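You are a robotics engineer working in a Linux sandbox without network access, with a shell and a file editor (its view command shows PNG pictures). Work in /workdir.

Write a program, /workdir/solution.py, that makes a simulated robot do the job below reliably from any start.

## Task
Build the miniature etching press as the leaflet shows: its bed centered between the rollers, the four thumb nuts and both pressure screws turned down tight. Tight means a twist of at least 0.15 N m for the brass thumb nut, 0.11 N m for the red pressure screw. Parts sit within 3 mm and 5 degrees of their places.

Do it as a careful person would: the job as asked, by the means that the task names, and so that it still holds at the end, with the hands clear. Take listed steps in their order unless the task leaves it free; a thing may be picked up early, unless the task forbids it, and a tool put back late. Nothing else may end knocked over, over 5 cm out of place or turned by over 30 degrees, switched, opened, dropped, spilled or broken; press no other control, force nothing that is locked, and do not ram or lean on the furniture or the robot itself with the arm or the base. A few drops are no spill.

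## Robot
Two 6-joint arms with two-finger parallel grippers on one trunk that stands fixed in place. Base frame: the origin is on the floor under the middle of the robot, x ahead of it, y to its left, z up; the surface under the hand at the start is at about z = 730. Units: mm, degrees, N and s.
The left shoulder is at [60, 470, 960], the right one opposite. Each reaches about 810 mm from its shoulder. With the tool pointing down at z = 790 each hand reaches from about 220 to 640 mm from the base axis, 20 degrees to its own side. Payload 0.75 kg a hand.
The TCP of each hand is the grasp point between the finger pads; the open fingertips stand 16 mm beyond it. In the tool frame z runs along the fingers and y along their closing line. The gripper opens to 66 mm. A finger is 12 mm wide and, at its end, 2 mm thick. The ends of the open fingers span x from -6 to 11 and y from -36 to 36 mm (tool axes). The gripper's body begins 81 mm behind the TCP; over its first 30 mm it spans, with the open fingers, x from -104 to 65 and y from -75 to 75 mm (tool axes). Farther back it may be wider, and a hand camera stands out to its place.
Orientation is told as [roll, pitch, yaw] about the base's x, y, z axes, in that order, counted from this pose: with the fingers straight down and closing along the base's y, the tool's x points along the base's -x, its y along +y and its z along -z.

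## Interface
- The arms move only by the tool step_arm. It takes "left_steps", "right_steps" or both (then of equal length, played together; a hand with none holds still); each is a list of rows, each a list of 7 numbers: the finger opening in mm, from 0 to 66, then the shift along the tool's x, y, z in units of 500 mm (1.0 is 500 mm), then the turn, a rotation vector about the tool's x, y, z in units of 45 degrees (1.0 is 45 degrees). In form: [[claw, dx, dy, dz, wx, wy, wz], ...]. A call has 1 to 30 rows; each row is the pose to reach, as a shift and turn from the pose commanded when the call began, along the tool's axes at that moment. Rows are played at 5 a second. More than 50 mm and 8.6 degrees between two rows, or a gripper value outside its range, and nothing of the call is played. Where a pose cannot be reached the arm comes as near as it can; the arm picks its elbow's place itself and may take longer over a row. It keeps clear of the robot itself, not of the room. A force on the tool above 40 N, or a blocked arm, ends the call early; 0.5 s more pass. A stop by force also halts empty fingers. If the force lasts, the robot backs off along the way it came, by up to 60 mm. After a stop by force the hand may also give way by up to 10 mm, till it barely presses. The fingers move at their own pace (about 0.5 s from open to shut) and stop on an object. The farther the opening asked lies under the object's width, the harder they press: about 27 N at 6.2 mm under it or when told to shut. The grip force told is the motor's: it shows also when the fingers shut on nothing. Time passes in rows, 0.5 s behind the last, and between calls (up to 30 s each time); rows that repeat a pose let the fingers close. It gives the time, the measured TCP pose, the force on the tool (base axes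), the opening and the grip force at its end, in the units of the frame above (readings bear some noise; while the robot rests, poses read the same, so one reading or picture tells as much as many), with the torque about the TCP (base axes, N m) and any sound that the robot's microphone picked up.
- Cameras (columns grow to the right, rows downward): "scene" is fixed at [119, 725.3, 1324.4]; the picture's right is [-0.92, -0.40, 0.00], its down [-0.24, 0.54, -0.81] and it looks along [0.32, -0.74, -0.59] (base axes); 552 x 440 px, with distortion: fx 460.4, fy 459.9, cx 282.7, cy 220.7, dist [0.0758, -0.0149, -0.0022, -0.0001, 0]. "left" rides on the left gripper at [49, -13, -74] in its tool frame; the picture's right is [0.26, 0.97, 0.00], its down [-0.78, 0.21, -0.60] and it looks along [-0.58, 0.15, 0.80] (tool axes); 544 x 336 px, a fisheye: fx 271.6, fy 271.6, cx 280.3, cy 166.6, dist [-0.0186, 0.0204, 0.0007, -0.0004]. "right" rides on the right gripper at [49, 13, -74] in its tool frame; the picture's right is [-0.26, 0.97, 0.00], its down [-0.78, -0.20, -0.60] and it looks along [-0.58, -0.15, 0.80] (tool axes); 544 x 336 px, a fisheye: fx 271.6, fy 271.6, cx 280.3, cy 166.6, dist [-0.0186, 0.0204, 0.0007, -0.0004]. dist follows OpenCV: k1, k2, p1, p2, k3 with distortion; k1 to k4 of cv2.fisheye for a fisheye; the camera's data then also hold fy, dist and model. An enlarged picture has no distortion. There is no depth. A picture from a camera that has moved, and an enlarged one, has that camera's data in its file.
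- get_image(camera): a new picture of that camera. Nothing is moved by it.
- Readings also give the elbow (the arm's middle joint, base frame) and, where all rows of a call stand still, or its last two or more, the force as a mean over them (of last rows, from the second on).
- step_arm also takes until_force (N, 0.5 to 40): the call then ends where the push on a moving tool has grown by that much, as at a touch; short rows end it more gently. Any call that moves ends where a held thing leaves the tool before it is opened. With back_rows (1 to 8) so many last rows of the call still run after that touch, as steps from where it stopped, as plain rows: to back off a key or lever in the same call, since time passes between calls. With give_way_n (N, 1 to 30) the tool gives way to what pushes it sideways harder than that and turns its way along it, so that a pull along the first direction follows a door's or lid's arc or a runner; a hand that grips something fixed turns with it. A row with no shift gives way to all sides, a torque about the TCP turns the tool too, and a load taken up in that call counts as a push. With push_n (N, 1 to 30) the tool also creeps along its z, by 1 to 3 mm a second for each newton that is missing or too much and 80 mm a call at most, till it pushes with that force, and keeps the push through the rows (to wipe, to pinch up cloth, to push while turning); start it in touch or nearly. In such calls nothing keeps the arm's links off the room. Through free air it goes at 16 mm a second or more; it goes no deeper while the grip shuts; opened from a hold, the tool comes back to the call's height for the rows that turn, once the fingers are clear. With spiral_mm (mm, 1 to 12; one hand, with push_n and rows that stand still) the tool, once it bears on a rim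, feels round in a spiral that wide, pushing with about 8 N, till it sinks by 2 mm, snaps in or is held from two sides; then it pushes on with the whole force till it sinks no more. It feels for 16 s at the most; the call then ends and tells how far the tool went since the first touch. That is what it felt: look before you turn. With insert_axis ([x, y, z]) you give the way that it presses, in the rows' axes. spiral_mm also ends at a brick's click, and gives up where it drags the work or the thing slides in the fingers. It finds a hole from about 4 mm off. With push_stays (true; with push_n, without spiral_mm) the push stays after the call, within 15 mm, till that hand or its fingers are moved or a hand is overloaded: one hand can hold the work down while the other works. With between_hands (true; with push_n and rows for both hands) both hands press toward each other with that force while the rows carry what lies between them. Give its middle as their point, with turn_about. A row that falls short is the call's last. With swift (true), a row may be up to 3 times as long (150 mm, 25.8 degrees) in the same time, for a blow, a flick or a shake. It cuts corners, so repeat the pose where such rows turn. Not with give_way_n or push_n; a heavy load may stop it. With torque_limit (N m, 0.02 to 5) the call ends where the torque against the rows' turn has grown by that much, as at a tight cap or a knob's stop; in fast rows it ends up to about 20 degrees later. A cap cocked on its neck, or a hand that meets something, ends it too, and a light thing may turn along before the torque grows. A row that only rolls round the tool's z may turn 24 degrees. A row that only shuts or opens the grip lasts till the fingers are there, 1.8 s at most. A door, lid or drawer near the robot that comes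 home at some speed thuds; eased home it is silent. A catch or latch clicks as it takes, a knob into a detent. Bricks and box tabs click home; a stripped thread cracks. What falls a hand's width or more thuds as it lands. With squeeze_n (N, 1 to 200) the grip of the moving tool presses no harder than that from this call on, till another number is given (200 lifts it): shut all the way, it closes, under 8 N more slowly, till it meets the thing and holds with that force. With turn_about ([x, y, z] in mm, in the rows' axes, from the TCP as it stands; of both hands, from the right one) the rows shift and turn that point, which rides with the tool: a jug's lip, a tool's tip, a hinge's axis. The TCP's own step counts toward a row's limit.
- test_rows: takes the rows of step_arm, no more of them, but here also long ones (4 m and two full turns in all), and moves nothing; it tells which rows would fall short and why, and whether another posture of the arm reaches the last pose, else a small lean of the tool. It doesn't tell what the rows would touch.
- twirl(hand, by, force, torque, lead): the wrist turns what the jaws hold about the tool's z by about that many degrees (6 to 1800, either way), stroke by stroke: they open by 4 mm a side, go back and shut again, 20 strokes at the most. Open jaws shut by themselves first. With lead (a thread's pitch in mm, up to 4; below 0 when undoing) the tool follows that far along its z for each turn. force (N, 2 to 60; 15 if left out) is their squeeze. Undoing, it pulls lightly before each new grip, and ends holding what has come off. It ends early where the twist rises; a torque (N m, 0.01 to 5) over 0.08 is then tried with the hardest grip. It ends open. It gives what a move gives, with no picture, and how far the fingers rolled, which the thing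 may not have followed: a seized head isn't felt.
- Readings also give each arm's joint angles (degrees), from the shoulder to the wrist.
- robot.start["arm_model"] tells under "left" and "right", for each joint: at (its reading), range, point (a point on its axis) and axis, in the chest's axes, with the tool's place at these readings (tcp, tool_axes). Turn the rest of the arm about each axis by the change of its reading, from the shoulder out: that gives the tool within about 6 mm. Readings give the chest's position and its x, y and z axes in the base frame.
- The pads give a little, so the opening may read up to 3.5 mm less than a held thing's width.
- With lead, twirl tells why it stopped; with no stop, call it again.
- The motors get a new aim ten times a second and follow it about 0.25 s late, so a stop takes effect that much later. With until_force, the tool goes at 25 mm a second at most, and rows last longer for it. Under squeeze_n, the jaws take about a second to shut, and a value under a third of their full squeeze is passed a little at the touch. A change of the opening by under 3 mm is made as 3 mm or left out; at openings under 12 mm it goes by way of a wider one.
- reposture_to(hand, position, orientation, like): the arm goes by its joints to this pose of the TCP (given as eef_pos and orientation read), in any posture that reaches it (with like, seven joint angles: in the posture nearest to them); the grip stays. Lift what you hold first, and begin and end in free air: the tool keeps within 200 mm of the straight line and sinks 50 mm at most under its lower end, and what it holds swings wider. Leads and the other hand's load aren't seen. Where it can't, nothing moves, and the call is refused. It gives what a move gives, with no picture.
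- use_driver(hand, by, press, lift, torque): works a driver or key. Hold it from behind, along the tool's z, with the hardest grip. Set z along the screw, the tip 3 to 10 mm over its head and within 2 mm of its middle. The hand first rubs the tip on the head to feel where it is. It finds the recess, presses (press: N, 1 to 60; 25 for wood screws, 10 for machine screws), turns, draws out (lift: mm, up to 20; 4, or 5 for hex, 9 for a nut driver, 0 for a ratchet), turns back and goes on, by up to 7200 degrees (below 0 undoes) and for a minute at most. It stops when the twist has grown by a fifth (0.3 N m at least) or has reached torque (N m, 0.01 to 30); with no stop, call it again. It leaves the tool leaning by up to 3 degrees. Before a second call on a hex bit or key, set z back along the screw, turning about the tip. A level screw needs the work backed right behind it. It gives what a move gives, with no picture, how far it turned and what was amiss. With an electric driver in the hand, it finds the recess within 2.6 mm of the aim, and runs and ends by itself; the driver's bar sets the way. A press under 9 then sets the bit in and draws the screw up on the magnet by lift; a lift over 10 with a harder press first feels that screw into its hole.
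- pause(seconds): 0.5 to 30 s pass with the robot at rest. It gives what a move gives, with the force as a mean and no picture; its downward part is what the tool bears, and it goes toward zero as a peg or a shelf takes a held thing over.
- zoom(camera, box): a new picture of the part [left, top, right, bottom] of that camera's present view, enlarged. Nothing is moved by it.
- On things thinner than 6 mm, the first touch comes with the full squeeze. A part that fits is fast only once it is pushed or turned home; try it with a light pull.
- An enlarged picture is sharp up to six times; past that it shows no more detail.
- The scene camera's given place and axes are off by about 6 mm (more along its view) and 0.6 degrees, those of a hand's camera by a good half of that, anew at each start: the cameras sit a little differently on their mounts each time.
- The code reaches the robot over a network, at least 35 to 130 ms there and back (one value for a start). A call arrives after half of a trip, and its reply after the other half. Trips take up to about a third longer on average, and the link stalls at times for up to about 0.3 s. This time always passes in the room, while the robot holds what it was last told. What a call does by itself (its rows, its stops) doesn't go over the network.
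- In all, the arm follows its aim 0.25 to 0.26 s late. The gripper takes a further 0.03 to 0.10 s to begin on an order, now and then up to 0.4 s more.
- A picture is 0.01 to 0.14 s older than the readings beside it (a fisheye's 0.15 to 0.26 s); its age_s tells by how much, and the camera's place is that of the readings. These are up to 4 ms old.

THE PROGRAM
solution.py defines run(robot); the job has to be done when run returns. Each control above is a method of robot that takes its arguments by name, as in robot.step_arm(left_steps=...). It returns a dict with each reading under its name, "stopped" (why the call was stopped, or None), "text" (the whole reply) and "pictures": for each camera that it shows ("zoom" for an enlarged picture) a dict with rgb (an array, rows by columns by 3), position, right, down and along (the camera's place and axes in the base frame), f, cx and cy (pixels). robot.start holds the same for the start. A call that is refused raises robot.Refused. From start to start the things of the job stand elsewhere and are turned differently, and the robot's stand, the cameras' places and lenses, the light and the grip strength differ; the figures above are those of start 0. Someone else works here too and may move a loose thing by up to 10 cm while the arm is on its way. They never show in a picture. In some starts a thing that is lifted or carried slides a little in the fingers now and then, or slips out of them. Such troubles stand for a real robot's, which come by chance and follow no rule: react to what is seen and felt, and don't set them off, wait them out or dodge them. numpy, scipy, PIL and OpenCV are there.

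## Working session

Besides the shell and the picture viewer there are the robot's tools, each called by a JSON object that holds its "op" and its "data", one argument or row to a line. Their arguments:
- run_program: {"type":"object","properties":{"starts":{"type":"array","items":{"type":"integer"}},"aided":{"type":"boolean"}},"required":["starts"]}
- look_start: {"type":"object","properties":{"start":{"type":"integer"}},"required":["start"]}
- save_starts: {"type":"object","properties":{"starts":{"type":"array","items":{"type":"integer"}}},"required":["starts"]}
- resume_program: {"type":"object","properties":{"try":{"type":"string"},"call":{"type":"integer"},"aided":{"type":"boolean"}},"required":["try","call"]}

Start 0 reads:
t: 0.0
left_eef_pos: [278.5, 78.1, 1074.9]
left_orientation: [1.2, 0.7, -0.2]
left_ft_force: [0.6, 0.6, -0.1]
left_moment: [-0.03, 0.0, 0.01]
left_gripper_width: 66.0
left_gripper_force: 0.1
left_joint angles: [60.8, 19.9, 0.0, 60.0, 0.1, 101.5, 60.6]
left_elbow: [137.0, 331.9, 1222.1]
right_eef_pos: [323.7, -140.1, 997.3]
right_orientation: [-1.0, 0.8, 0.3]
right_ft_force: [-0.6, -0.2, 0.0]
right_moment: [-0.03, 0.05, -0.01]
right_gripper_width: 66.0
right_gripper_force: 0.0
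right_joint angles: [51.4, 13.8, 0.0, 83.9, 0.0, 83.6, 51.0]
right_elbow: [141.0, -369.1, 1236.9]
chest position: [0.1, 0.1, 959.8]
chest axes: [[1.0, 0.0, 0.0], [0.0, 1.0, 0.0], [0.0, 0.0, 1.0]]
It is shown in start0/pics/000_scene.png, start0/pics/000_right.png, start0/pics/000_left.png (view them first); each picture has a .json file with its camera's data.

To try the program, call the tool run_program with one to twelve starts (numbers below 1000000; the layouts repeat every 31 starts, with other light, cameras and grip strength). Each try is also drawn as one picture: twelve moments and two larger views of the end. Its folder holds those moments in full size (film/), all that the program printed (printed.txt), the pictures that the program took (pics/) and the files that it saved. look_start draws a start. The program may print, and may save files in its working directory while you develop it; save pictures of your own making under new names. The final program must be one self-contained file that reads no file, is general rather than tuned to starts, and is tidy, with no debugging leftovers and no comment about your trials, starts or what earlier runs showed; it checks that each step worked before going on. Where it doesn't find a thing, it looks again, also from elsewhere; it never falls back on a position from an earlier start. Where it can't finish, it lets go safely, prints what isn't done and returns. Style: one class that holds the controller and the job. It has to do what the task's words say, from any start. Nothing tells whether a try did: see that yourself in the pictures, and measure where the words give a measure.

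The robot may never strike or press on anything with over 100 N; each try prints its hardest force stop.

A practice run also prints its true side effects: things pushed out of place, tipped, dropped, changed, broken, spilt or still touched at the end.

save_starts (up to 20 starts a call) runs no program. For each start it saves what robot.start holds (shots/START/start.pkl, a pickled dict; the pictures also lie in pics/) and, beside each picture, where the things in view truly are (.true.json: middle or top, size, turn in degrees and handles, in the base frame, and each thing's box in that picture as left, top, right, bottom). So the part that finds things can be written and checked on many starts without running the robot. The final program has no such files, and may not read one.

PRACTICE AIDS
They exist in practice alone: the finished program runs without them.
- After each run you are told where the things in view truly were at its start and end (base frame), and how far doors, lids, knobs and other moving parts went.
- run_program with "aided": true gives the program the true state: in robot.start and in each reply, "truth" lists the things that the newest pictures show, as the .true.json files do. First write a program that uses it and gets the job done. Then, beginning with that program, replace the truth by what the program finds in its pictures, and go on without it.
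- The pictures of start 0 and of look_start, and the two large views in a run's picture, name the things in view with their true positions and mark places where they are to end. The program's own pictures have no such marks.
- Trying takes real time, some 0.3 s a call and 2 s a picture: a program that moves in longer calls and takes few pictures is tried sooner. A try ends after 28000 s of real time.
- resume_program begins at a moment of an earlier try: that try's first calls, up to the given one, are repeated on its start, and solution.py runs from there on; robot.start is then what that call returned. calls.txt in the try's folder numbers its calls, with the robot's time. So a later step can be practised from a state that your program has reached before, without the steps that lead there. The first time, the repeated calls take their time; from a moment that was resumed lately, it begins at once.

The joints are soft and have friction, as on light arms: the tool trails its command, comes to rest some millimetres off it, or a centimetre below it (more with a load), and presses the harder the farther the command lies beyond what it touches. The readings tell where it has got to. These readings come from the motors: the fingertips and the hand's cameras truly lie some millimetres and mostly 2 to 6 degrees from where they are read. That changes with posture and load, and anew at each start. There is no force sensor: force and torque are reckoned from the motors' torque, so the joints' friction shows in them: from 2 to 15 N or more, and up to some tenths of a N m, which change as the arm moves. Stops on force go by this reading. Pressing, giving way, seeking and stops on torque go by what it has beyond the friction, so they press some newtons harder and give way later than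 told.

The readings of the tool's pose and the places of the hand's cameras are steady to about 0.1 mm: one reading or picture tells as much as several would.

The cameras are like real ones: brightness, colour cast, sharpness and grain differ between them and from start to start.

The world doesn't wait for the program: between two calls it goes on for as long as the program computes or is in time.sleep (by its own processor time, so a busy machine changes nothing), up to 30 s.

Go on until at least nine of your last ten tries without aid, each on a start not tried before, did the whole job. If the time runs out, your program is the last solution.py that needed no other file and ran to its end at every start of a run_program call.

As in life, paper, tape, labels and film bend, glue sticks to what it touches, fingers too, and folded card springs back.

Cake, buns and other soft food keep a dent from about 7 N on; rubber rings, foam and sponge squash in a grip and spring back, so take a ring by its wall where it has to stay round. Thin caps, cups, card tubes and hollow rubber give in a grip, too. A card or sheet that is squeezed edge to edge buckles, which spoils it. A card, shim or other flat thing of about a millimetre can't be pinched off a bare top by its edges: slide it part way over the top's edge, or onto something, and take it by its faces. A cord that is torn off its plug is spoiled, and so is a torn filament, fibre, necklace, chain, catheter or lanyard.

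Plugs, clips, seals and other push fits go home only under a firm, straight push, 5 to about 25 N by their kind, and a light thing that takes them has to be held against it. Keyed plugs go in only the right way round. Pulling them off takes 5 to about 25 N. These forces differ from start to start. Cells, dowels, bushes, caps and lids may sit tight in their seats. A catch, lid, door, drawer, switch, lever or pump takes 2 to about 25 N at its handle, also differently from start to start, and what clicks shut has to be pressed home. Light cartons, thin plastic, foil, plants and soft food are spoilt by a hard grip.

```bash
cd /workdir; ls -laR . | head -50; cat start0/pics/*.json; nproc; free -g; python3 -V
```

```text
.:
total 16
drwxr-xr-x  4 agent agent 4096 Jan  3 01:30 .
drwxr-xr-x 22 root  root  4096 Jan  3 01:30 ..
drwxr-xr-x  2 agent agent 4096 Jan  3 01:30 pics
drwxr-xr-x  3 agent agent 4096 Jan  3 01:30 start0

./pics:
total 8
drwxr-xr-x 2 agent agent 4096 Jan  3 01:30 .
drwxr-xr-x 4 agent agent 4096 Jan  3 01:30 ..

./start0:
total 12
drwxr-xr-x 3 agent agent 4096 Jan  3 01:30 .
drwxr-xr-x 4 agent agent 4096 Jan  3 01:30 ..
drwxr-xr-x 2 agent agent 4096 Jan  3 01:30 pics

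./start0/pics:
total 936
drwxr-xr-x 2 agent agent   4096 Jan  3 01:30 .
drwxr-xr-x 3 agent agent   4096 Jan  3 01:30 ..
-rw-r--r-- 1 agent agent    271 Jan  1  1970 000_left.json
-rw-r--r-- 1 agent agent 287200 Jan  1  1970 000_left.png
-rw-r--r-- 1 agent agent    276 Jan  1  1970 000_right.json
-rw-r--r-- 1 agent agent 253392 Jan  1  1970 000_right.png
-rw-r--r-- 1 agent agent    276 Jan  1  1970 000_scene.json
-rw-r--r-- 1 agent agent 389624 Jan  1  1970 000_scene.png
{"position": [230.6, 63.3, 1148.9], "right": [-0.2517, 0.9675, 0.0216], "down": [0.7843, 0.1908, 0.5903], "along": [0.567, 0.1656, -0.8069], "f": 271.6, "cx": 280.3, "cy": 166.6, "fy": 271.6, "dist": [-0.0186, 0.0204, 0.0007, -0.0004], "model": "fisheye", "age_s": 0.169}{"position": [276.2, -127.5, 1071.9], "right": [0.2501, 0.9679, -0.0222], "down": [0.7853, -0.1894, 0.5894], "along": [0.5664, -0.1648, -0.8075], "f": 271.6, "cx": 280.3, "cy": 166.6, "fy": 271.6, "dist": [-0.0186, 0.0204, 0.0007, -0.0004], "model": "fisheye", "age_s": 0.202}{"position": [119.0, 725.3, 1324.4], "right": [-0.9162, -0.4007, 0.0], "down": [-0.2356, 0.5388, -0.8088], "along": [0.3241, -0.7411, -0.588], "f": 460.4, "cx": 282.7, "cy": 220.7, "fy": 459.9, "dist": [0.0758, -0.0149, -0.0022, -0.0001, 0], "model": "radial", "age_s": 0.098}2
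               total        used        free      shared  buff/cache   available
Mem:               3           0           3           0           0           3
Swap:              0           0           0
Python 3.13.15
```

View /workdir/start0/pics/000_scene.png

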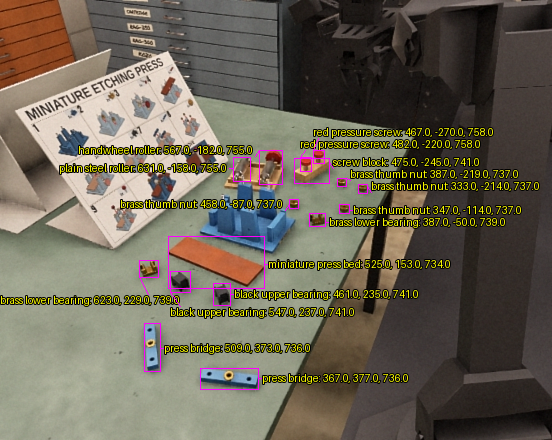

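View /workdir/start0/pics/000_right.png

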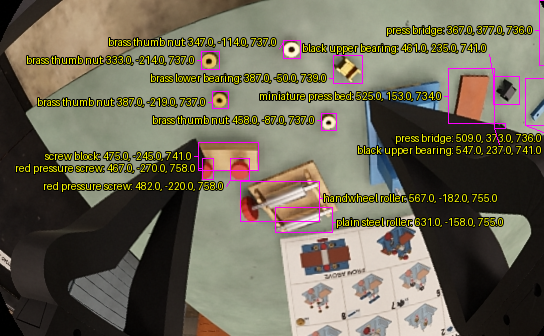

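View /workdir/start0/pics/000_left.png

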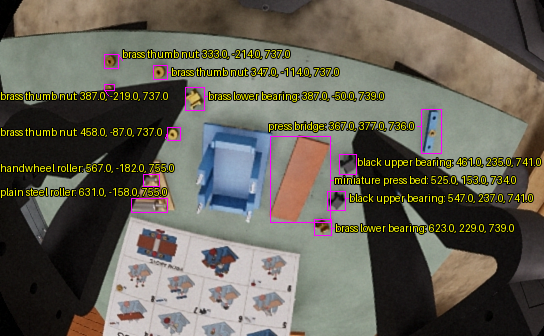

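{"op": "save_starts", "data": {
  "starts": [0,1,2,3,4,5,6,7,8,9,10,11,12,13,14,15,16,17,18,19]
}}

```text
shots/0: start.pkl, pics/000_scene.true.json, pics/000_right.true.json, pics/000_left.true.json
shots/1: start.pkl, pics/000_scene.true.json, pics/000_right.true.json, pics/000_left.true.json
shots/2: start.pkl, pics/000_scene.true.json, pics/000_right.true.json, pics/000_left.true.json
shots/3: start.pkl, pics/000_scene.true.json, pics/000_right.true.json, pics/000_left.true.json
shots/4: start.pkl, pics/000_scene.true.json, pics/000_right.true.json, pics/000_left.true.json
shots/5: start.pkl, pics/000_scene.true.json, pics/000_right.true.json, pics/000_left.true.json
shots/6: start.pkl, pics/000_scene.true.json, pics/000_right.true.json, pics/000_left.true.json
shots/7: start.pkl, pics/000_scene.true.json, pics/000_right.true.json, pics/000_left.true.json
shots/8: start.pkl, pics/000_scene.true.json, pics/000_right.true.json, pics/000_left.true.json
shots/9: start.pkl, pics/000_scene.true.json, pics/000_right.true.json, pics/000_left.true.json
shots/10: start.pkl, pics/000_scene.true.json, pics/000_right.true.json, pics/000_left.true.json
shots/11: start.pkl, pics/000_scene.true.json, pics/000_right.true.json, pics/000_left.true.json
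shots/12: start.pkl, pics/000_scene.true.json, pics/000_right.true.json, pics/000_left.true.json
shots/13: start.pkl, pics/000_scene.true.json, pics/000_right.true.json, pics/000_left.true.json
shots/14: start.pkl, pics/000_scene.true.json, pics/000_right.true.json, pics/000_left.true.json
shots/15: start.pkl, pics/000_scene.true.json, pics/000_right.true.json, pics/000_left.true.json
shots/16: start.pkl, pics/000_scene.true.json, pics/000_right.true.json, pics/000_left.true.json
shots/17: start.pkl, pics/000_scene.true.json, pics/000_right.true.json, pics/000_left.true.json
shots/18: start.pkl, pics/000_scene.true.json, pics/000_right.true.json, pics/000_left.true.json
shots/19: start.pkl, pics/000_scene.true.json, pics/000_right.true.json, pics/000_left.true.json
```

```bash
cd /workdir; cat > solution.py <<'E'
import numpy as np
from PIL import Image
def run(robot):
    print({k:v for k,v in robot.start.items() if k not in ('pictures',)})
    print(dir(robot))
    for i,b in enumerate([[10,50,240,250],[20,80,130,170],[100,60,210,150],[50,140,160,230],[120,120,230,210],[70,170,160,250],[190,170,310,260],[210,140,350,220],[130,230,270,320]]):
        r=robot.zoom(camera='scene',box=b)
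        p=r['pictures']['zoom']
        print(p['rgb'].shape,{k:v for k,v in p.items() if k!='rgb'})
    print(r['text'])
E
```

```text
(no output)
```

{"op": "run_program", "data": {
  "starts": [0],
  "aided": true
}}

```text
start 0: the program ran to its end; ended at 1 s after 9 calls; force stops 0; side effects: none; picture: runs/002_start0/film.png
truly, at the start (base frame, mm): handwheel roller middle [567.0, -182.0, 755.0], turned -78.0 degrees; miniature press bed middle [525.0, 153.0, 734.0], turned -96.0 degrees; plain steel roller middle [631.0, -158.0, 755.0], turned -78.0 degrees; brass lower bearing middle [387.0, -50.0, 739.0], turned -52.0 degrees; black upper bearing middle [461.0, 235.0, 741.0], turned 49.0 degrees; press bridge middle [509.0, 373.0, 736.0], turned 41.0 degrees; brass lower bearing middle [623.0, 229.0, 739.0], turned 142.0 degrees; black upper bearing middle [547.0, 237.0, 741.0], turned -111.0 degrees; press bridge middle [367.0, 377.0, 736.0], turned -75.0 degrees; brass thumb nut middle [458.0, -87.0, 737.0], turned -87.0 degrees; brass thumb nut middle [347.0, -114.0, 737.0], turned -63.0 degrees; red pressure screw middle [482.0, -220.0, 758.0], turned -107.0 degrees; brass thumb nut middle [387.0, -219.0, 737.0], turned -67.0 degrees; brass thumb nut middle [333.0, -214.0, 737.0], turned -107.0 degrees; red pressure screw middle [467.0, -270.0, 758.0], turned -107.0 degrees; screw block middle [475.0, -245.0, 741.0], turned -107.0 degrees
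truly, at the end (base frame, mm): handwheel roller middle [567.0, -182.0, 755.0], turned -78.0 degrees; miniature press bed middle [525.0, 153.0, 734.0], turned -96.0 degrees; plain steel roller middle [631.0, -158.0, 755.0], turned -78.0 degrees; brass lower bearing middle [387.0, -50.0, 739.0], turned -52.0 degrees; black upper bearing middle [461.0, 235.0, 741.0], turned 49.0 degrees; press bridge middle [509.0, 373.0, 736.0], turned 41.0 degrees; brass lower bearing middle [623.0, 229.0, 739.0], turned 142.0 degrees; black upper bearing middle [547.0, 237.0, 741.0], turned -111.0 degrees; press bridge middle [367.0, 377.0, 736.0], turned -75.0 degrees; brass thumb nut middle [458.0, -87.0, 737.0], turned -87.0 degrees; brass thumb nut middle [347.0, -114.0, 737.0], turned -63.0 degrees; red pressure screw middle [482.0, -220.0, 758.0], turned -107.0 degrees; brass thumb nut middle [387.0, -219.0, 737.0], turned -67.0 degrees; brass thumb nut middle [333.0, -214.0, 737.0], turned -107.0 degrees; red pressure screw middle [467.0, -270.0, 758.0], turned -107.0 degrees; screw block middle [475.0, -245.0, 741.0], turned -107.0 degrees
_lt__', '__module__', '__ne__', '__new__', '__reduce__', '__reduce_ex__', '__repr__', '__setattr__', '__sizeof__', '__static_attributes__', '__str__', '__subclasshook__', '__weakref__', '_answer', '_n', 'start']
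(443, 552, 3) {'position': array([ 119. ,  725.3, 1324.4]), 'right': array([-0.9162, -0.4007,  0.    ]), 'down': array([-0.2356,  0.5388, -0.8088]), 'along': array([ 0.3241, -0.7411, -0.588 ]), 'f': 1029.7, 'cx': 618.2, 'cy': 377.2, 'age_s': 0.114}
(443, 552, 3) {'position': array([ 119. ,  725.3, 1324.4]), 'right': array([-0.9162, -0.4007,  0.    ]), 'down': array([-0.2356,  0.5388, -0.8088]), 'along': array([ 0.3241, -0.7411, -0.588 ]), 'f': 2285.8, 'cx': 1286.4, 'cy': 687.3, 'age_s': 0.108}
(443, 552, 3) {'position': array([ 119. ,  725.3, 1324.4]), 'right': array([-0.9162, -0.4007,  0.    ]), 'down': array([-0.2356,  0.5388, -0.8088]), 'along': array([ 0.3241, -0.7411, -0.588 ]), 'f': 2287.8, 'cx': 902.3, 'cy': 789.0, 'age_s': 0.101}
(443, 552, 3) {'position': array([ 119. ,  725.3, 1324.4]), 'right': array([-0.9162, -0.4007,  0.    ]), 'down': array([-0.2356,  0.5388, -0.8088]), 'along': array([ 0.3241, -0.7411, -0.588 ]), 'f': 2279.6, 'cx': 1143.1, 'cy': 396.2, 'age_s': 0.095}
(443, 552, 3) {'position': array([ 119. ,  725.3, 1324.4]), 'right': array([-0.9162, -0.4007,  0.    ]), 'down': array([-0.2356,  0.5388, -0.8088]), 'along': array([ 0.3241, -0.7411, -0.588 ]), 'f': 2273.5, 'cx': 803.3, 'cy': 494.8, 'age_s': 0.121}
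(443, 552, 3) {'position': array([ 119. ,  725.3, 1324.4]), 'right': array([-0.9162, -0.4007,  0.    ]), 'down': array([-0.2356,  0.5388, -0.8088]), 'along': array([ 0.3241, -0.7411, -0.588 ]), 'f': 2562.9, 'cx': 1198.3, 'cy': 279.9, 'age_s': 0.115}
(443, 552, 3) {'position': array([ 119. ,  725.3, 1324.4]), 'right': array([-0.9162, -0.4007,  0.    ]), 'down': array([-0.2356,  0.5388, -0.8088]), 'along': array([ 0.3241, -0.7411, -0.588 ]), 'f': 2122.4, 'cx': 425.9, 'cy': 247.5, 'age_s': 0.108}
(443, 552, 3) {'position': array([ 119. ,  725.3, 1324.4]), 'right': array([-0.9162, -0.4007,  0.    ]), 'down': array([-0.2356,  0.5388, -0.8088]), 'along': array([ 0.3241, -0.7411, -0.588 ]), 'f': 1818.5, 'cx': 286.6, 'cy': 381.6, 'age_s': 0.112}
(443, 552, 3) {'position': array([ 119. ,  725.3, 1324.4]), 'right': array([-0.9162, -0.4007,  0.    ]), 'down': array([-0.2356,  0.5388, -0.8088]), 'along': array([ 0.3241, -0.7411, -0.588 ]), 'f': 1831.1, 'cx': 602.4, 'cy': 5.6, 'age_s': 0.095}
3.98 times; it has an f, cx and cy of its own
```

```bash
cd /workdir; ls -R runs | head -60; head -c 9000 runs/002_start0/printed.txt; cat shots/0/pics/000_scene.true.json; cat runs/002_start0/calls.txt
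```

```text
runs:
002_start0

runs/002_start0:
calls.txt
film
film.png
pics
printed.txt
solution.py

runs/002_start0/film:
00_0s.png
01_0s.png
02_0s.png
03_0s.png
04_0s.png
05_0s.png
06_1s.png
07_1s.png
08_1s.png
09_1s.png
10_1s.png
11_1s.png

runs/002_start0/pics:
000_left.json
000_left.png
000_right.json
000_right.png
000_scene.json
000_scene.png
001_zoom.json
001_zoom.png
002_zoom.json
002_zoom.png
003_zoom.json
003_zoom.png
004_zoom.json
004_zoom.png
005_zoom.json
005_zoom.png
006_zoom.json
006_zoom.png
007_zoom.json
007_zoom.png
008_zoom.json
008_zoom.png
009_zoom.json
009_zoom.png
{'stopped': None, 'text': 't: 0.0\nleft_eef_pos: [278.5, 78.1, 1074.9]\nleft_orientation: [1.2, 0.7, -0.2]\nleft_ft_force: [0.6, 0.6, -0.1]\nleft_moment: [-0.03, 0.0, 0.01]\nleft_gripper_width: 66.0\nleft_gripper_force: 0.1\nleft_joint angles: [60.8, 19.9, 0.0, 60.0, 0.1, 101.5, 60.6]\nleft_elbow: [137.0, 331.9, 1222.1]\nright_eef_pos: [323.7, -140.1, 997.3]\nright_orientation: [-1.0, 0.8, 0.3]\nright_ft_force: [-0.6, -0.2, 0.0]\nright_moment: [-0.03, 0.05, -0.01]\nright_gripper_width: 66.0\nright_gripper_force: 0.0\nright_joint angles: [51.4, 13.8, 0.0, 83.9, 0.0, 83.6, 51.0]\nright_elbow: [141.0, -369.1, 1236.9]\nchest position: [0.1, 0.1, 959.8]\nchest axes: [[1.0, 0.0, 0.0], [0.0, 1.0, 0.0], [0.0, 0.0, 1.0]]', 't': 0.0, 'left_eef_pos': [278.5, 78.1, 1074.9], 'left_orientation': [1.2, 0.7, -0.2], 'left_ft_force': [0.6, 0.6, -0.1], 'left_moment': [-0.03, 0.0, 0.01], 'left_gripper_width': 66.0, 'left_gripper_force': 0.1, 'left_joint angles': [60.8, 19.9, 0.0, 60.0, 0.1, 101.5, 60.6], 'left_elbow': [137.0, 331.9, 1222.1], 'right_eef_pos': [323.7, -140.1, 997.3], 'right_orientation': [-1.0, 0.8, 0.3], 'right_ft_force': [-0.6, -0.2, 0.0], 'right_moment': [-0.03, 0.05, -0.01], 'right_gripper_width':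 66.0, 'right_gripper_force': 0.0, 'right_joint angles': [51.4, 13.8, 0.0, 83.9, 0.0, 83.6, 51.0], 'right_elbow': [141.0, -369.1, 1236.9], 'chest position': [0.1, 0.1, 959.8], 'chest axes': [[1.0, 0.0, 0.0], [0.0, 1.0, 0.0], [0.0, 0.0, 1.0]], 'truth': [{'name': 'handwheel roller', 'centre': [567.0, -182.0, 755.0], 'size': [128.0, 44.0, 44.0], 'yaw': -78.0, 'tilt': 9, 'foot_top_z': [730.0, 780.0]}, {'name': 'miniature press bed', 'centre': [525.0, 153.0, 734.0], 'size': [58.0, 190.0, 8.0], 'yaw': -96.0, 'tilt': 0, 'foot_top_z': [730.0, 738.0]}, {'name': 'plain steel roller', 'centre': [631.0, -158.0, 755.0], 'size': [108.0, 26.0, 26.0], 'yaw': -78.0, 'tilt': 9, 'foot_top_z': [740.0, 770.0]}, {'name': 'brass lower bearing', 'centre': [387.0, -50.0, 739.0], 'size': [19.0, 28.0, 18.0], 'yaw': -52.0, 'tilt': 0, 'foot_top_z': [730.0, 748.0]}, {'name': 'black upper bearing', 'centre': [461.0, 235.0, 741.0], 'size': [19.0, 28.0, 22.0], 'yaw': 49.0, 'tilt': 0, 'foot_top_z': [730.0, 752.0]}, {'name': 'press bridge', 'centre': [509.0, 373.0, 736.0], 'size': [16.0, 84.0, 13.0], 'yaw': 41.0, 'tilt': 0, 'foot_top_z': [730.0, 743.0]}, {'name': 'brass lower bearing', 'centre': [623.0, 229.0, 739.0], 'size': [19.0, 28.0, 18.0], 'yaw': 142.0, 'tilt': 0, 'foot_top_z': [730.0, 748.0]}, {'name': 'black upper bearing', 'centre': [547.0, 237.0, 741.0], 'size': [19.0, 28.0, 22.0], 'yaw': -111.0, 'tilt': 0, 'foot_top_z': [730.0, 752.0]}, {'name': 'press bridge', 'centre': [367.0, 377.0, 736.0], 'size': [16.0, 84.0, 13.0], 'yaw': -75.0, 'tilt': 0, 'foot_top_z': [730.0, 743.0]}, {'name': 'brass thumb nut', 'centre': [458.0, -87.0, 737.0], 'size': [20.0, 19.0, 14.0], 'yaw': -87.0, 'tilt': 0, 'foot_top_z': [730.0, 744.0]}, {'name': 'brass thumb nut', 'centre': [347.0, -114.0, 737.0], 'size': [20.0,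 19.0, 14.0], 'yaw': -63.0, 'tilt': 0, 'foot_top_z': [730.0, 744.0]}, {'name': 'red pressure screw', 'centre': [482.0, -220.0, 758.0], 'size': [26.0, 26.0, 44.0], 'yaw': -107.0, 'tilt': 0, 'foot_top_z': [736.0, 780.0]}, {'name': 'brass thumb nut', 'centre': [387.0, -219.0, 737.0], 'size': [20.0, 19.0, 14.0], 'yaw': -67.0, 'tilt': 0, 'foot_top_z': [730.0, 744.0]}, {'name': 'brass thumb nut', 'centre': [333.0, -214.0, 737.0], 'size': [20.0, 19.0, 14.0], 'yaw': -107.0, 'tilt': 0, 'foot_top_z': [730.0, 744.0]}, {'name': 'red pressure screw', 'centre': [467.0, -270.0, 758.0], 'size': [26.0, 26.0, 44.0], 'yaw': -107.0, 'tilt': 0, 'foot_top_z': [736.0, 780.0]}, {'name': 'screw block', 'centre': [475.0, -245.0, 741.0], 'size': [100.0, 36.0, 22.0], 'yaw': -107.0, 'tilt': 0, 'foot_top_z': [730.0, 752.0]}], 'arm_model': {'left': {'at': [60.84, 19.92, 0.0, 59.96, 0.08, 101.5, 60.57], 'range': [[-175.0, 175.0], [-104.0, 70.0], [0.0, 0.0], [2.0, 178.0], [-175.0, 175.0], [-105.0, 126.0], [-175.0, 175.0]], 'point': [[60.0, 470.0, -48.1], [60.0, 470.0, 0.0], [60.0, 470.0, 0.0], [137.1, 331.8, 261.8], [233.0, 159.9, 296.9], [281.0, 73.9, 314.5], [279.6, 76.1, 209.7]], 'axis': [[0.0, 0.0, -1.0], [0.8733, 0.4873, 0.0], [0.0, 0.0, 0.0], [0.8733, 0.4873, 0.0], [-0.4797, 0.8597, -0.1757], [0.8734, 0.4871, -0.0013], [0.0129, -0.0204, 0.9997]], 'slides': [False, False, False, False, False, False, False], 'tcp': [278.5, 78.0, 114.8], 'tool_axes': [[-0.9999, 0.0041, 0.0122], [0.0043, 0.9998, 0.0204], [-0.0121, 0.0204, -0.9997]]}, 'right': {'at': [51.37, 13.8, 0.0, 83.93, -0.01, 83.56, 50.98], 'range': [[-175.0, 175.0], [-104.0, 70.0], [0.0, 0.0], [2.0, 178.0], [-175.0, 175.0], [-105.0, 126.0], [-175.0, 175.0]], 'point': [[60.0, -470.0, -48.0], [60.0, -470.0, 0.0], [60.0, -470.0, 0.0], [140.8, -368.9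, 277.1], [264.5, -214.1, 250.2], [326.4, -136.7, 236.8], [324.9, -138.5, 132.1]], 'axis': [[0.0, 0.0, 1.0], [-0.7812, 0.6243, 0.0], [0.0, 0.0, 0.0], [-0.7812, 0.6243, 0.0], [0.6186, 0.7741, -0.1345], [-0.7812, 0.6243, -0.0002], [-0.0139, -0.0177, -0.9997]], 'slides': [False, False, False, False, False, False, False], 'tcp': [323.7, -140.2, 37.1], 'tool_axes': [[-0.9999, -0.0059, 0.0132], [-0.0061, 0.9998, -0.0176], [-0.0131, -0.0177, -0.9998]]}}}
['Refused', '__class__', '__copy__', '__deepcopy__', '__delattr__', '__dict__', '__dir__', '__doc__', '__eq__', '__firstlineno__', '__format__', '__ge__', '__getattr__', '__getattribute__', '__getstate__', '__gt__', '__hash__', '__init__', '__init_subclass__', '__le__', '__lt__', '__module__', '__ne__', '__new__', '__reduce__', '__reduce_ex__', '__repr__', '__setattr__', '__sizeof__', '__static_attributes__', '__str__', '__subclasshook__', '__weakref__', '_answer', '_n', 'start']
(443, 552, 3) {'position': array([ 119. ,  725.3, 1324.4]), 'right': array([-0.9162, -0.4007,  0.    ]), 'down': array([-0.2356,  0.5388, -0.8088]), 'along': array([ 0.3241, -0.7411, -0.588 ]), 'f': 1029.7, 'cx': 618.2, 'cy': 377.2, 'age_s': 0.114}
(443, 552, 3) {'position': array([ 119. ,  725.3, 1324.4]), 'right': array([-0.9162, -0.4007,  0.    ]), 'down': array([-0.2356,  0.5388, -0.8088]), 'along': array([ 0.3241, -0.7411, -0.588 ]), 'f': 2285.8, 'cx': 1286.4, 'cy': 687.3, 'age_s': 0.108}
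(443, 552, 3) {'position': array([ 119. ,  725.3, 1324.4]), 'right': array([-0.9162, -0.4007,  0.    ]), 'down': array([-0.2356,  0.5388, -0.8088]), 'along': array([ 0.3241, -0.7411, -0.588 ]), 'f': 2287.8, 'cx': 902.3, 'cy': 789.0, 'age_s': 0.101}
(443, 552, 3) {'position': array([ 119. ,  725.3, 1324.4]), 'right': array([-0.9162, -0.4007,  0.    ]), 'down': array([-0.2356,  0.5388, -0.8088]), 'along': array([ 0.3241, -0.7411, -0.588 ]), 'f': 2279.6, 'cx': 1143.1, 'cy': 396.2, 'age_s': 0.095}
(443, 552, 3) {'position': array([ 119. ,  725.3, 1324.4]), 'right': array([-0.9162, -0.4007,  0.    ]), 'down': array([-0.2356,  0.5388, -0.8088]), 'along': array([ 0.3241, -0.7411, -0.588 ]), 'f': 2273.5, 'cx': 803.3, 'cy': 494.8, 'age_s': 0.121}
(443, 552, 3) {'position': array([ 119. ,  725.3, 1324.4]), 'right': array([-0.9162, -0.4007,  0.    ]), 'down': array([-0.2356,  0.5388, -0.8088]), 'along': array([ 0.3241, -0.7411, -0.588 ]), 'f': 2562.9, 'cx': 1198.3, 'cy': 279.9, 'age_s': 0.115}
(443, 552, 3) {'position': array([ 119. ,  725.3, 1324.4]), 'right': array([-0.9162, -0.4007,  0.    ]), 'down': array([-0.2356,  0.5388, -0.8088]), 'along': array([ 0.3241, -0.7411, -0.588 ]), 'f': 2122.4, 'cx': 425.9, 'cy': 247.5, 'age_s': 0.108}
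(443, 552, 3) {'position': array([ 119. ,  725.3, 1324.4]), 'right': array([-0.9162, -0.4007,  0.    ]), 'down': array([-0.2356,  0.5388, -0.8088]), 'along': array([ 0.3241, -0.7411, -0.588 ]), 'f': 1818.5, 'cx': 286.6, 'cy': 381.6, 'age_s': 0.112}
(443, 552, 3) {'position': array([ 119. ,  725.3, 1324.4]), 'right': array([-0.9162, -0.4007,  0.    ]), 'down': array([-0.2356,  0.5388, -0.8088]), 'along': array([ 0.3241, -0.7411, -0.588 ]), 'f': 1831.1, 'cx': 602.4, 'cy': 5.6, 'age_s': 0.095}
3.98 times; it has an f, cx and cy of its own
{"time_s": 0.0, "things": [{"name": "handwheel roller", "centre": [567.0, -182.0, 755.0], "size": [128.0, 44.0, 44.0], "yaw": -78.0, "tilt": 9, "foot_top_z": [730.0, 780.0], "box": [259, 150, 282, 184]}, {"name": "miniature press bed", "centre": [525.0, 153.0, 734.0], "size": [58.0, 190.0, 8.0], "yaw": -96.0, "tilt": 0, "foot_top_z": [730.0, 738.0], "box": [168, 236, 264, 288]}, {"name": "plain steel roller", "centre": [631.0, -158.0, 755.0], "size": [108.0, 26.0, 26.0], "yaw": -78.0, "tilt": 9, "foot_top_z": [740.0, 770.0], "box": [233, 157, 250, 181]}, {"name": "brass lower bearing", "centre": [387.0, -50.0, 739.0], "size": [19.0, 28.0, 18.0], "yaw": -52.0, "tilt": 0, "foot_top_z": [730.0, 748.0], "box": [309, 213, 325, 226]}, {"name": "black upper bearing", "centre": [461.0, 235.0, 741.0], "size": [19.0, 28.0, 22.0], "yaw": 49.0, "tilt": 0, "foot_top_z": [730.0, 752.0], "box": [213, 283, 230, 305]}, {"name": "press bridge", "centre": [509.0, 373.0, 736.0], "size": [16.0, 84.0, 13.0], "yaw": 41.0, "tilt": 0, "foot_top_z": [730.0, 743.0], "box": [144, 323, 160, 371]}, {"name": "brass lower bearing", "centre": [623.0, 229.0, 739.0], "size": [19.0, 28.0, 18.0], "yaw": 142.0, "tilt": 0, "foot_top_z": [730.0, 748.0], "box": [139, 260, 158, 277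]}, {"name": "black upper bearing", "centre": [547.0, 237.0, 741.0], "size": [19.0, 28.0, 22.0], "yaw": -111.0, "tilt": 0, "foot_top_z": [730.0, 752.0], "box": [170, 271, 190, 292]}, {"name": "press bridge", "centre": [367.0, 377.0, 736.0], "size": [16.0, 84.0, 13.0], "yaw": -75.0, "tilt": 0, "foot_top_z": [730.0, 743.0], "box": [200, 368, 258, 389]}, {"name": "brass thumb nut", "centre": [458.0, -87.0, 737.0], "size": [20.0, 19.0, 14.0], "yaw": -87.0, "tilt": 0, "foot_top_z": [730.0, 744.0], "box": [289, 199, 298, 208]}, {"name": "brass thumb nut", "centre": [347.0, -114.0, 737.0], "size": [20.0, 19.0, 14.0], "yaw": -63.0, "tilt": 0, "foot_top_z": [730.0, 744.0], "box": [339, 204, 349, 213]}, {"name": "red pressure screw", "centre": [482.0, -220.0, 758.0], "size": [26.0, 26.0, 44.0], "yaw": -107.0, "tilt": 0, "foot_top_z": [736.0, 780.0], "box": [300, 157, 311, 171]}, {"name": "brass thumb nut", "centre": [387.0, -219.0, 737.0], "size": [20.0, 19.0, 14.0], "yaw": -67.0, "tilt": 0, "foot_top_z": [730.0, 744.0], "box": [337, 178, 346, 186]}, {"name": "brass thumb nut", "centre": [333.0, -214.0, 737.0], "size": [20.0, 19.0, 14.0], "yaw": -107.0, "tilt": 0, "foot_top_z": [730.0, 744.0], "box": [358, 184, 367, 193]}, {"name": "red pressure screw", "centre": [467.0, -270.0, 758.0], "size": [26.0, 26.0, 44.0], "yaw": -107.0, "tilt": 0, "foot_top_z": [736.0, 780.0], "box": [313, 150, 324, 163]}, {"name": "screw block", "centre": [475.0, -245.0, 741.0], "size": [100.0, 36.0, 22.0], "yaw": -107.0, "tilt": 0, "foot_top_z": [730.0, 752.0], "box": [294, 158, 329, 183]}]}1 0.1 s zoom
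2 0.1 s zoom
3 0.2 s zoom
4 0.2 s zoom
5 0.3 s zoom
6 0.3 s zoom
7 0.4 s zoom
8 0.5 s zoom
9 0.5 s zoom
```

View /workdir/runs/002_start0/film.png

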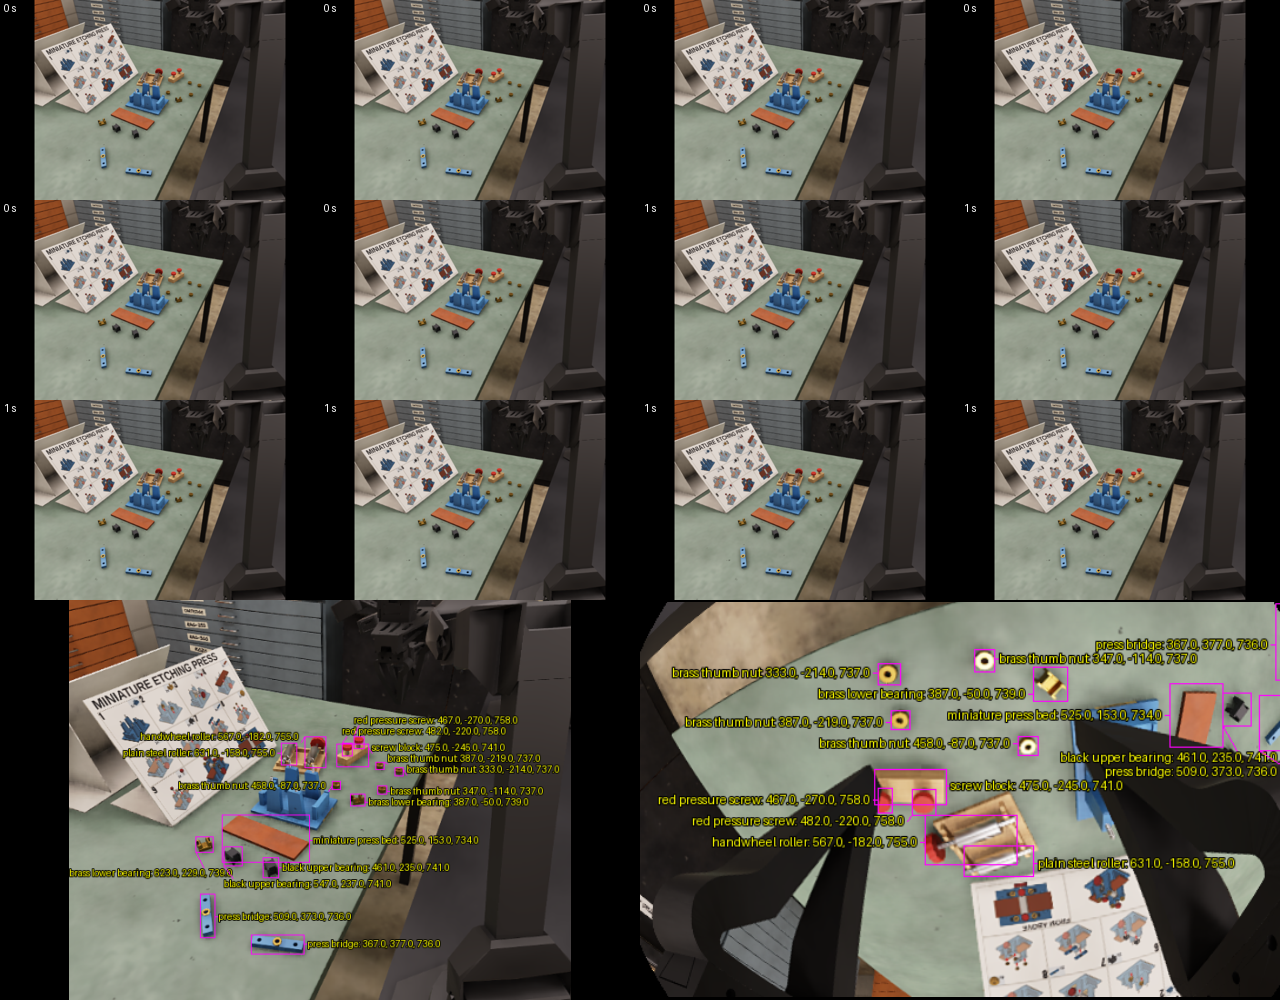

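```bash
cd /workdir; cat > mont.py <<'E'
import sys
from PIL import Image
def mont(files,out,cols=2,scale=1.0):
    ims=[Image.open(f).convert('RGB') for f in files]
    ims=[i.resize((int(i.width*scale),int(i.height*scale)),Image.LANCZOS) for i in ims]
    w=max(i.width for i in ims);h=max(i.height for i in ims)
    rows=(len(ims)+cols-1)//cols
    M=Image.new('RGB',(w*cols,h*rows))
    for k,i in enumerate(ims): M.paste(i,((k%cols)*w,(k//cols)*h))
    M.save(out)
if __name__=='__main__':
    mont(sys.argv[4:],sys.argv[1],int(sys.argv[2]),float(sys.argv[3]))
E
P=runs/002_start0/pics; python3 mont.py pics/a.png 2 1.4 $P/00[2-5]_zoom.png; python3 mont.py pics/b.png 2 1.4 $P/00[6-9]_zoom.png;  python3 mont.py pics/c.png 1 2 $P/001_zoom.png
```

```text
(no output)
```

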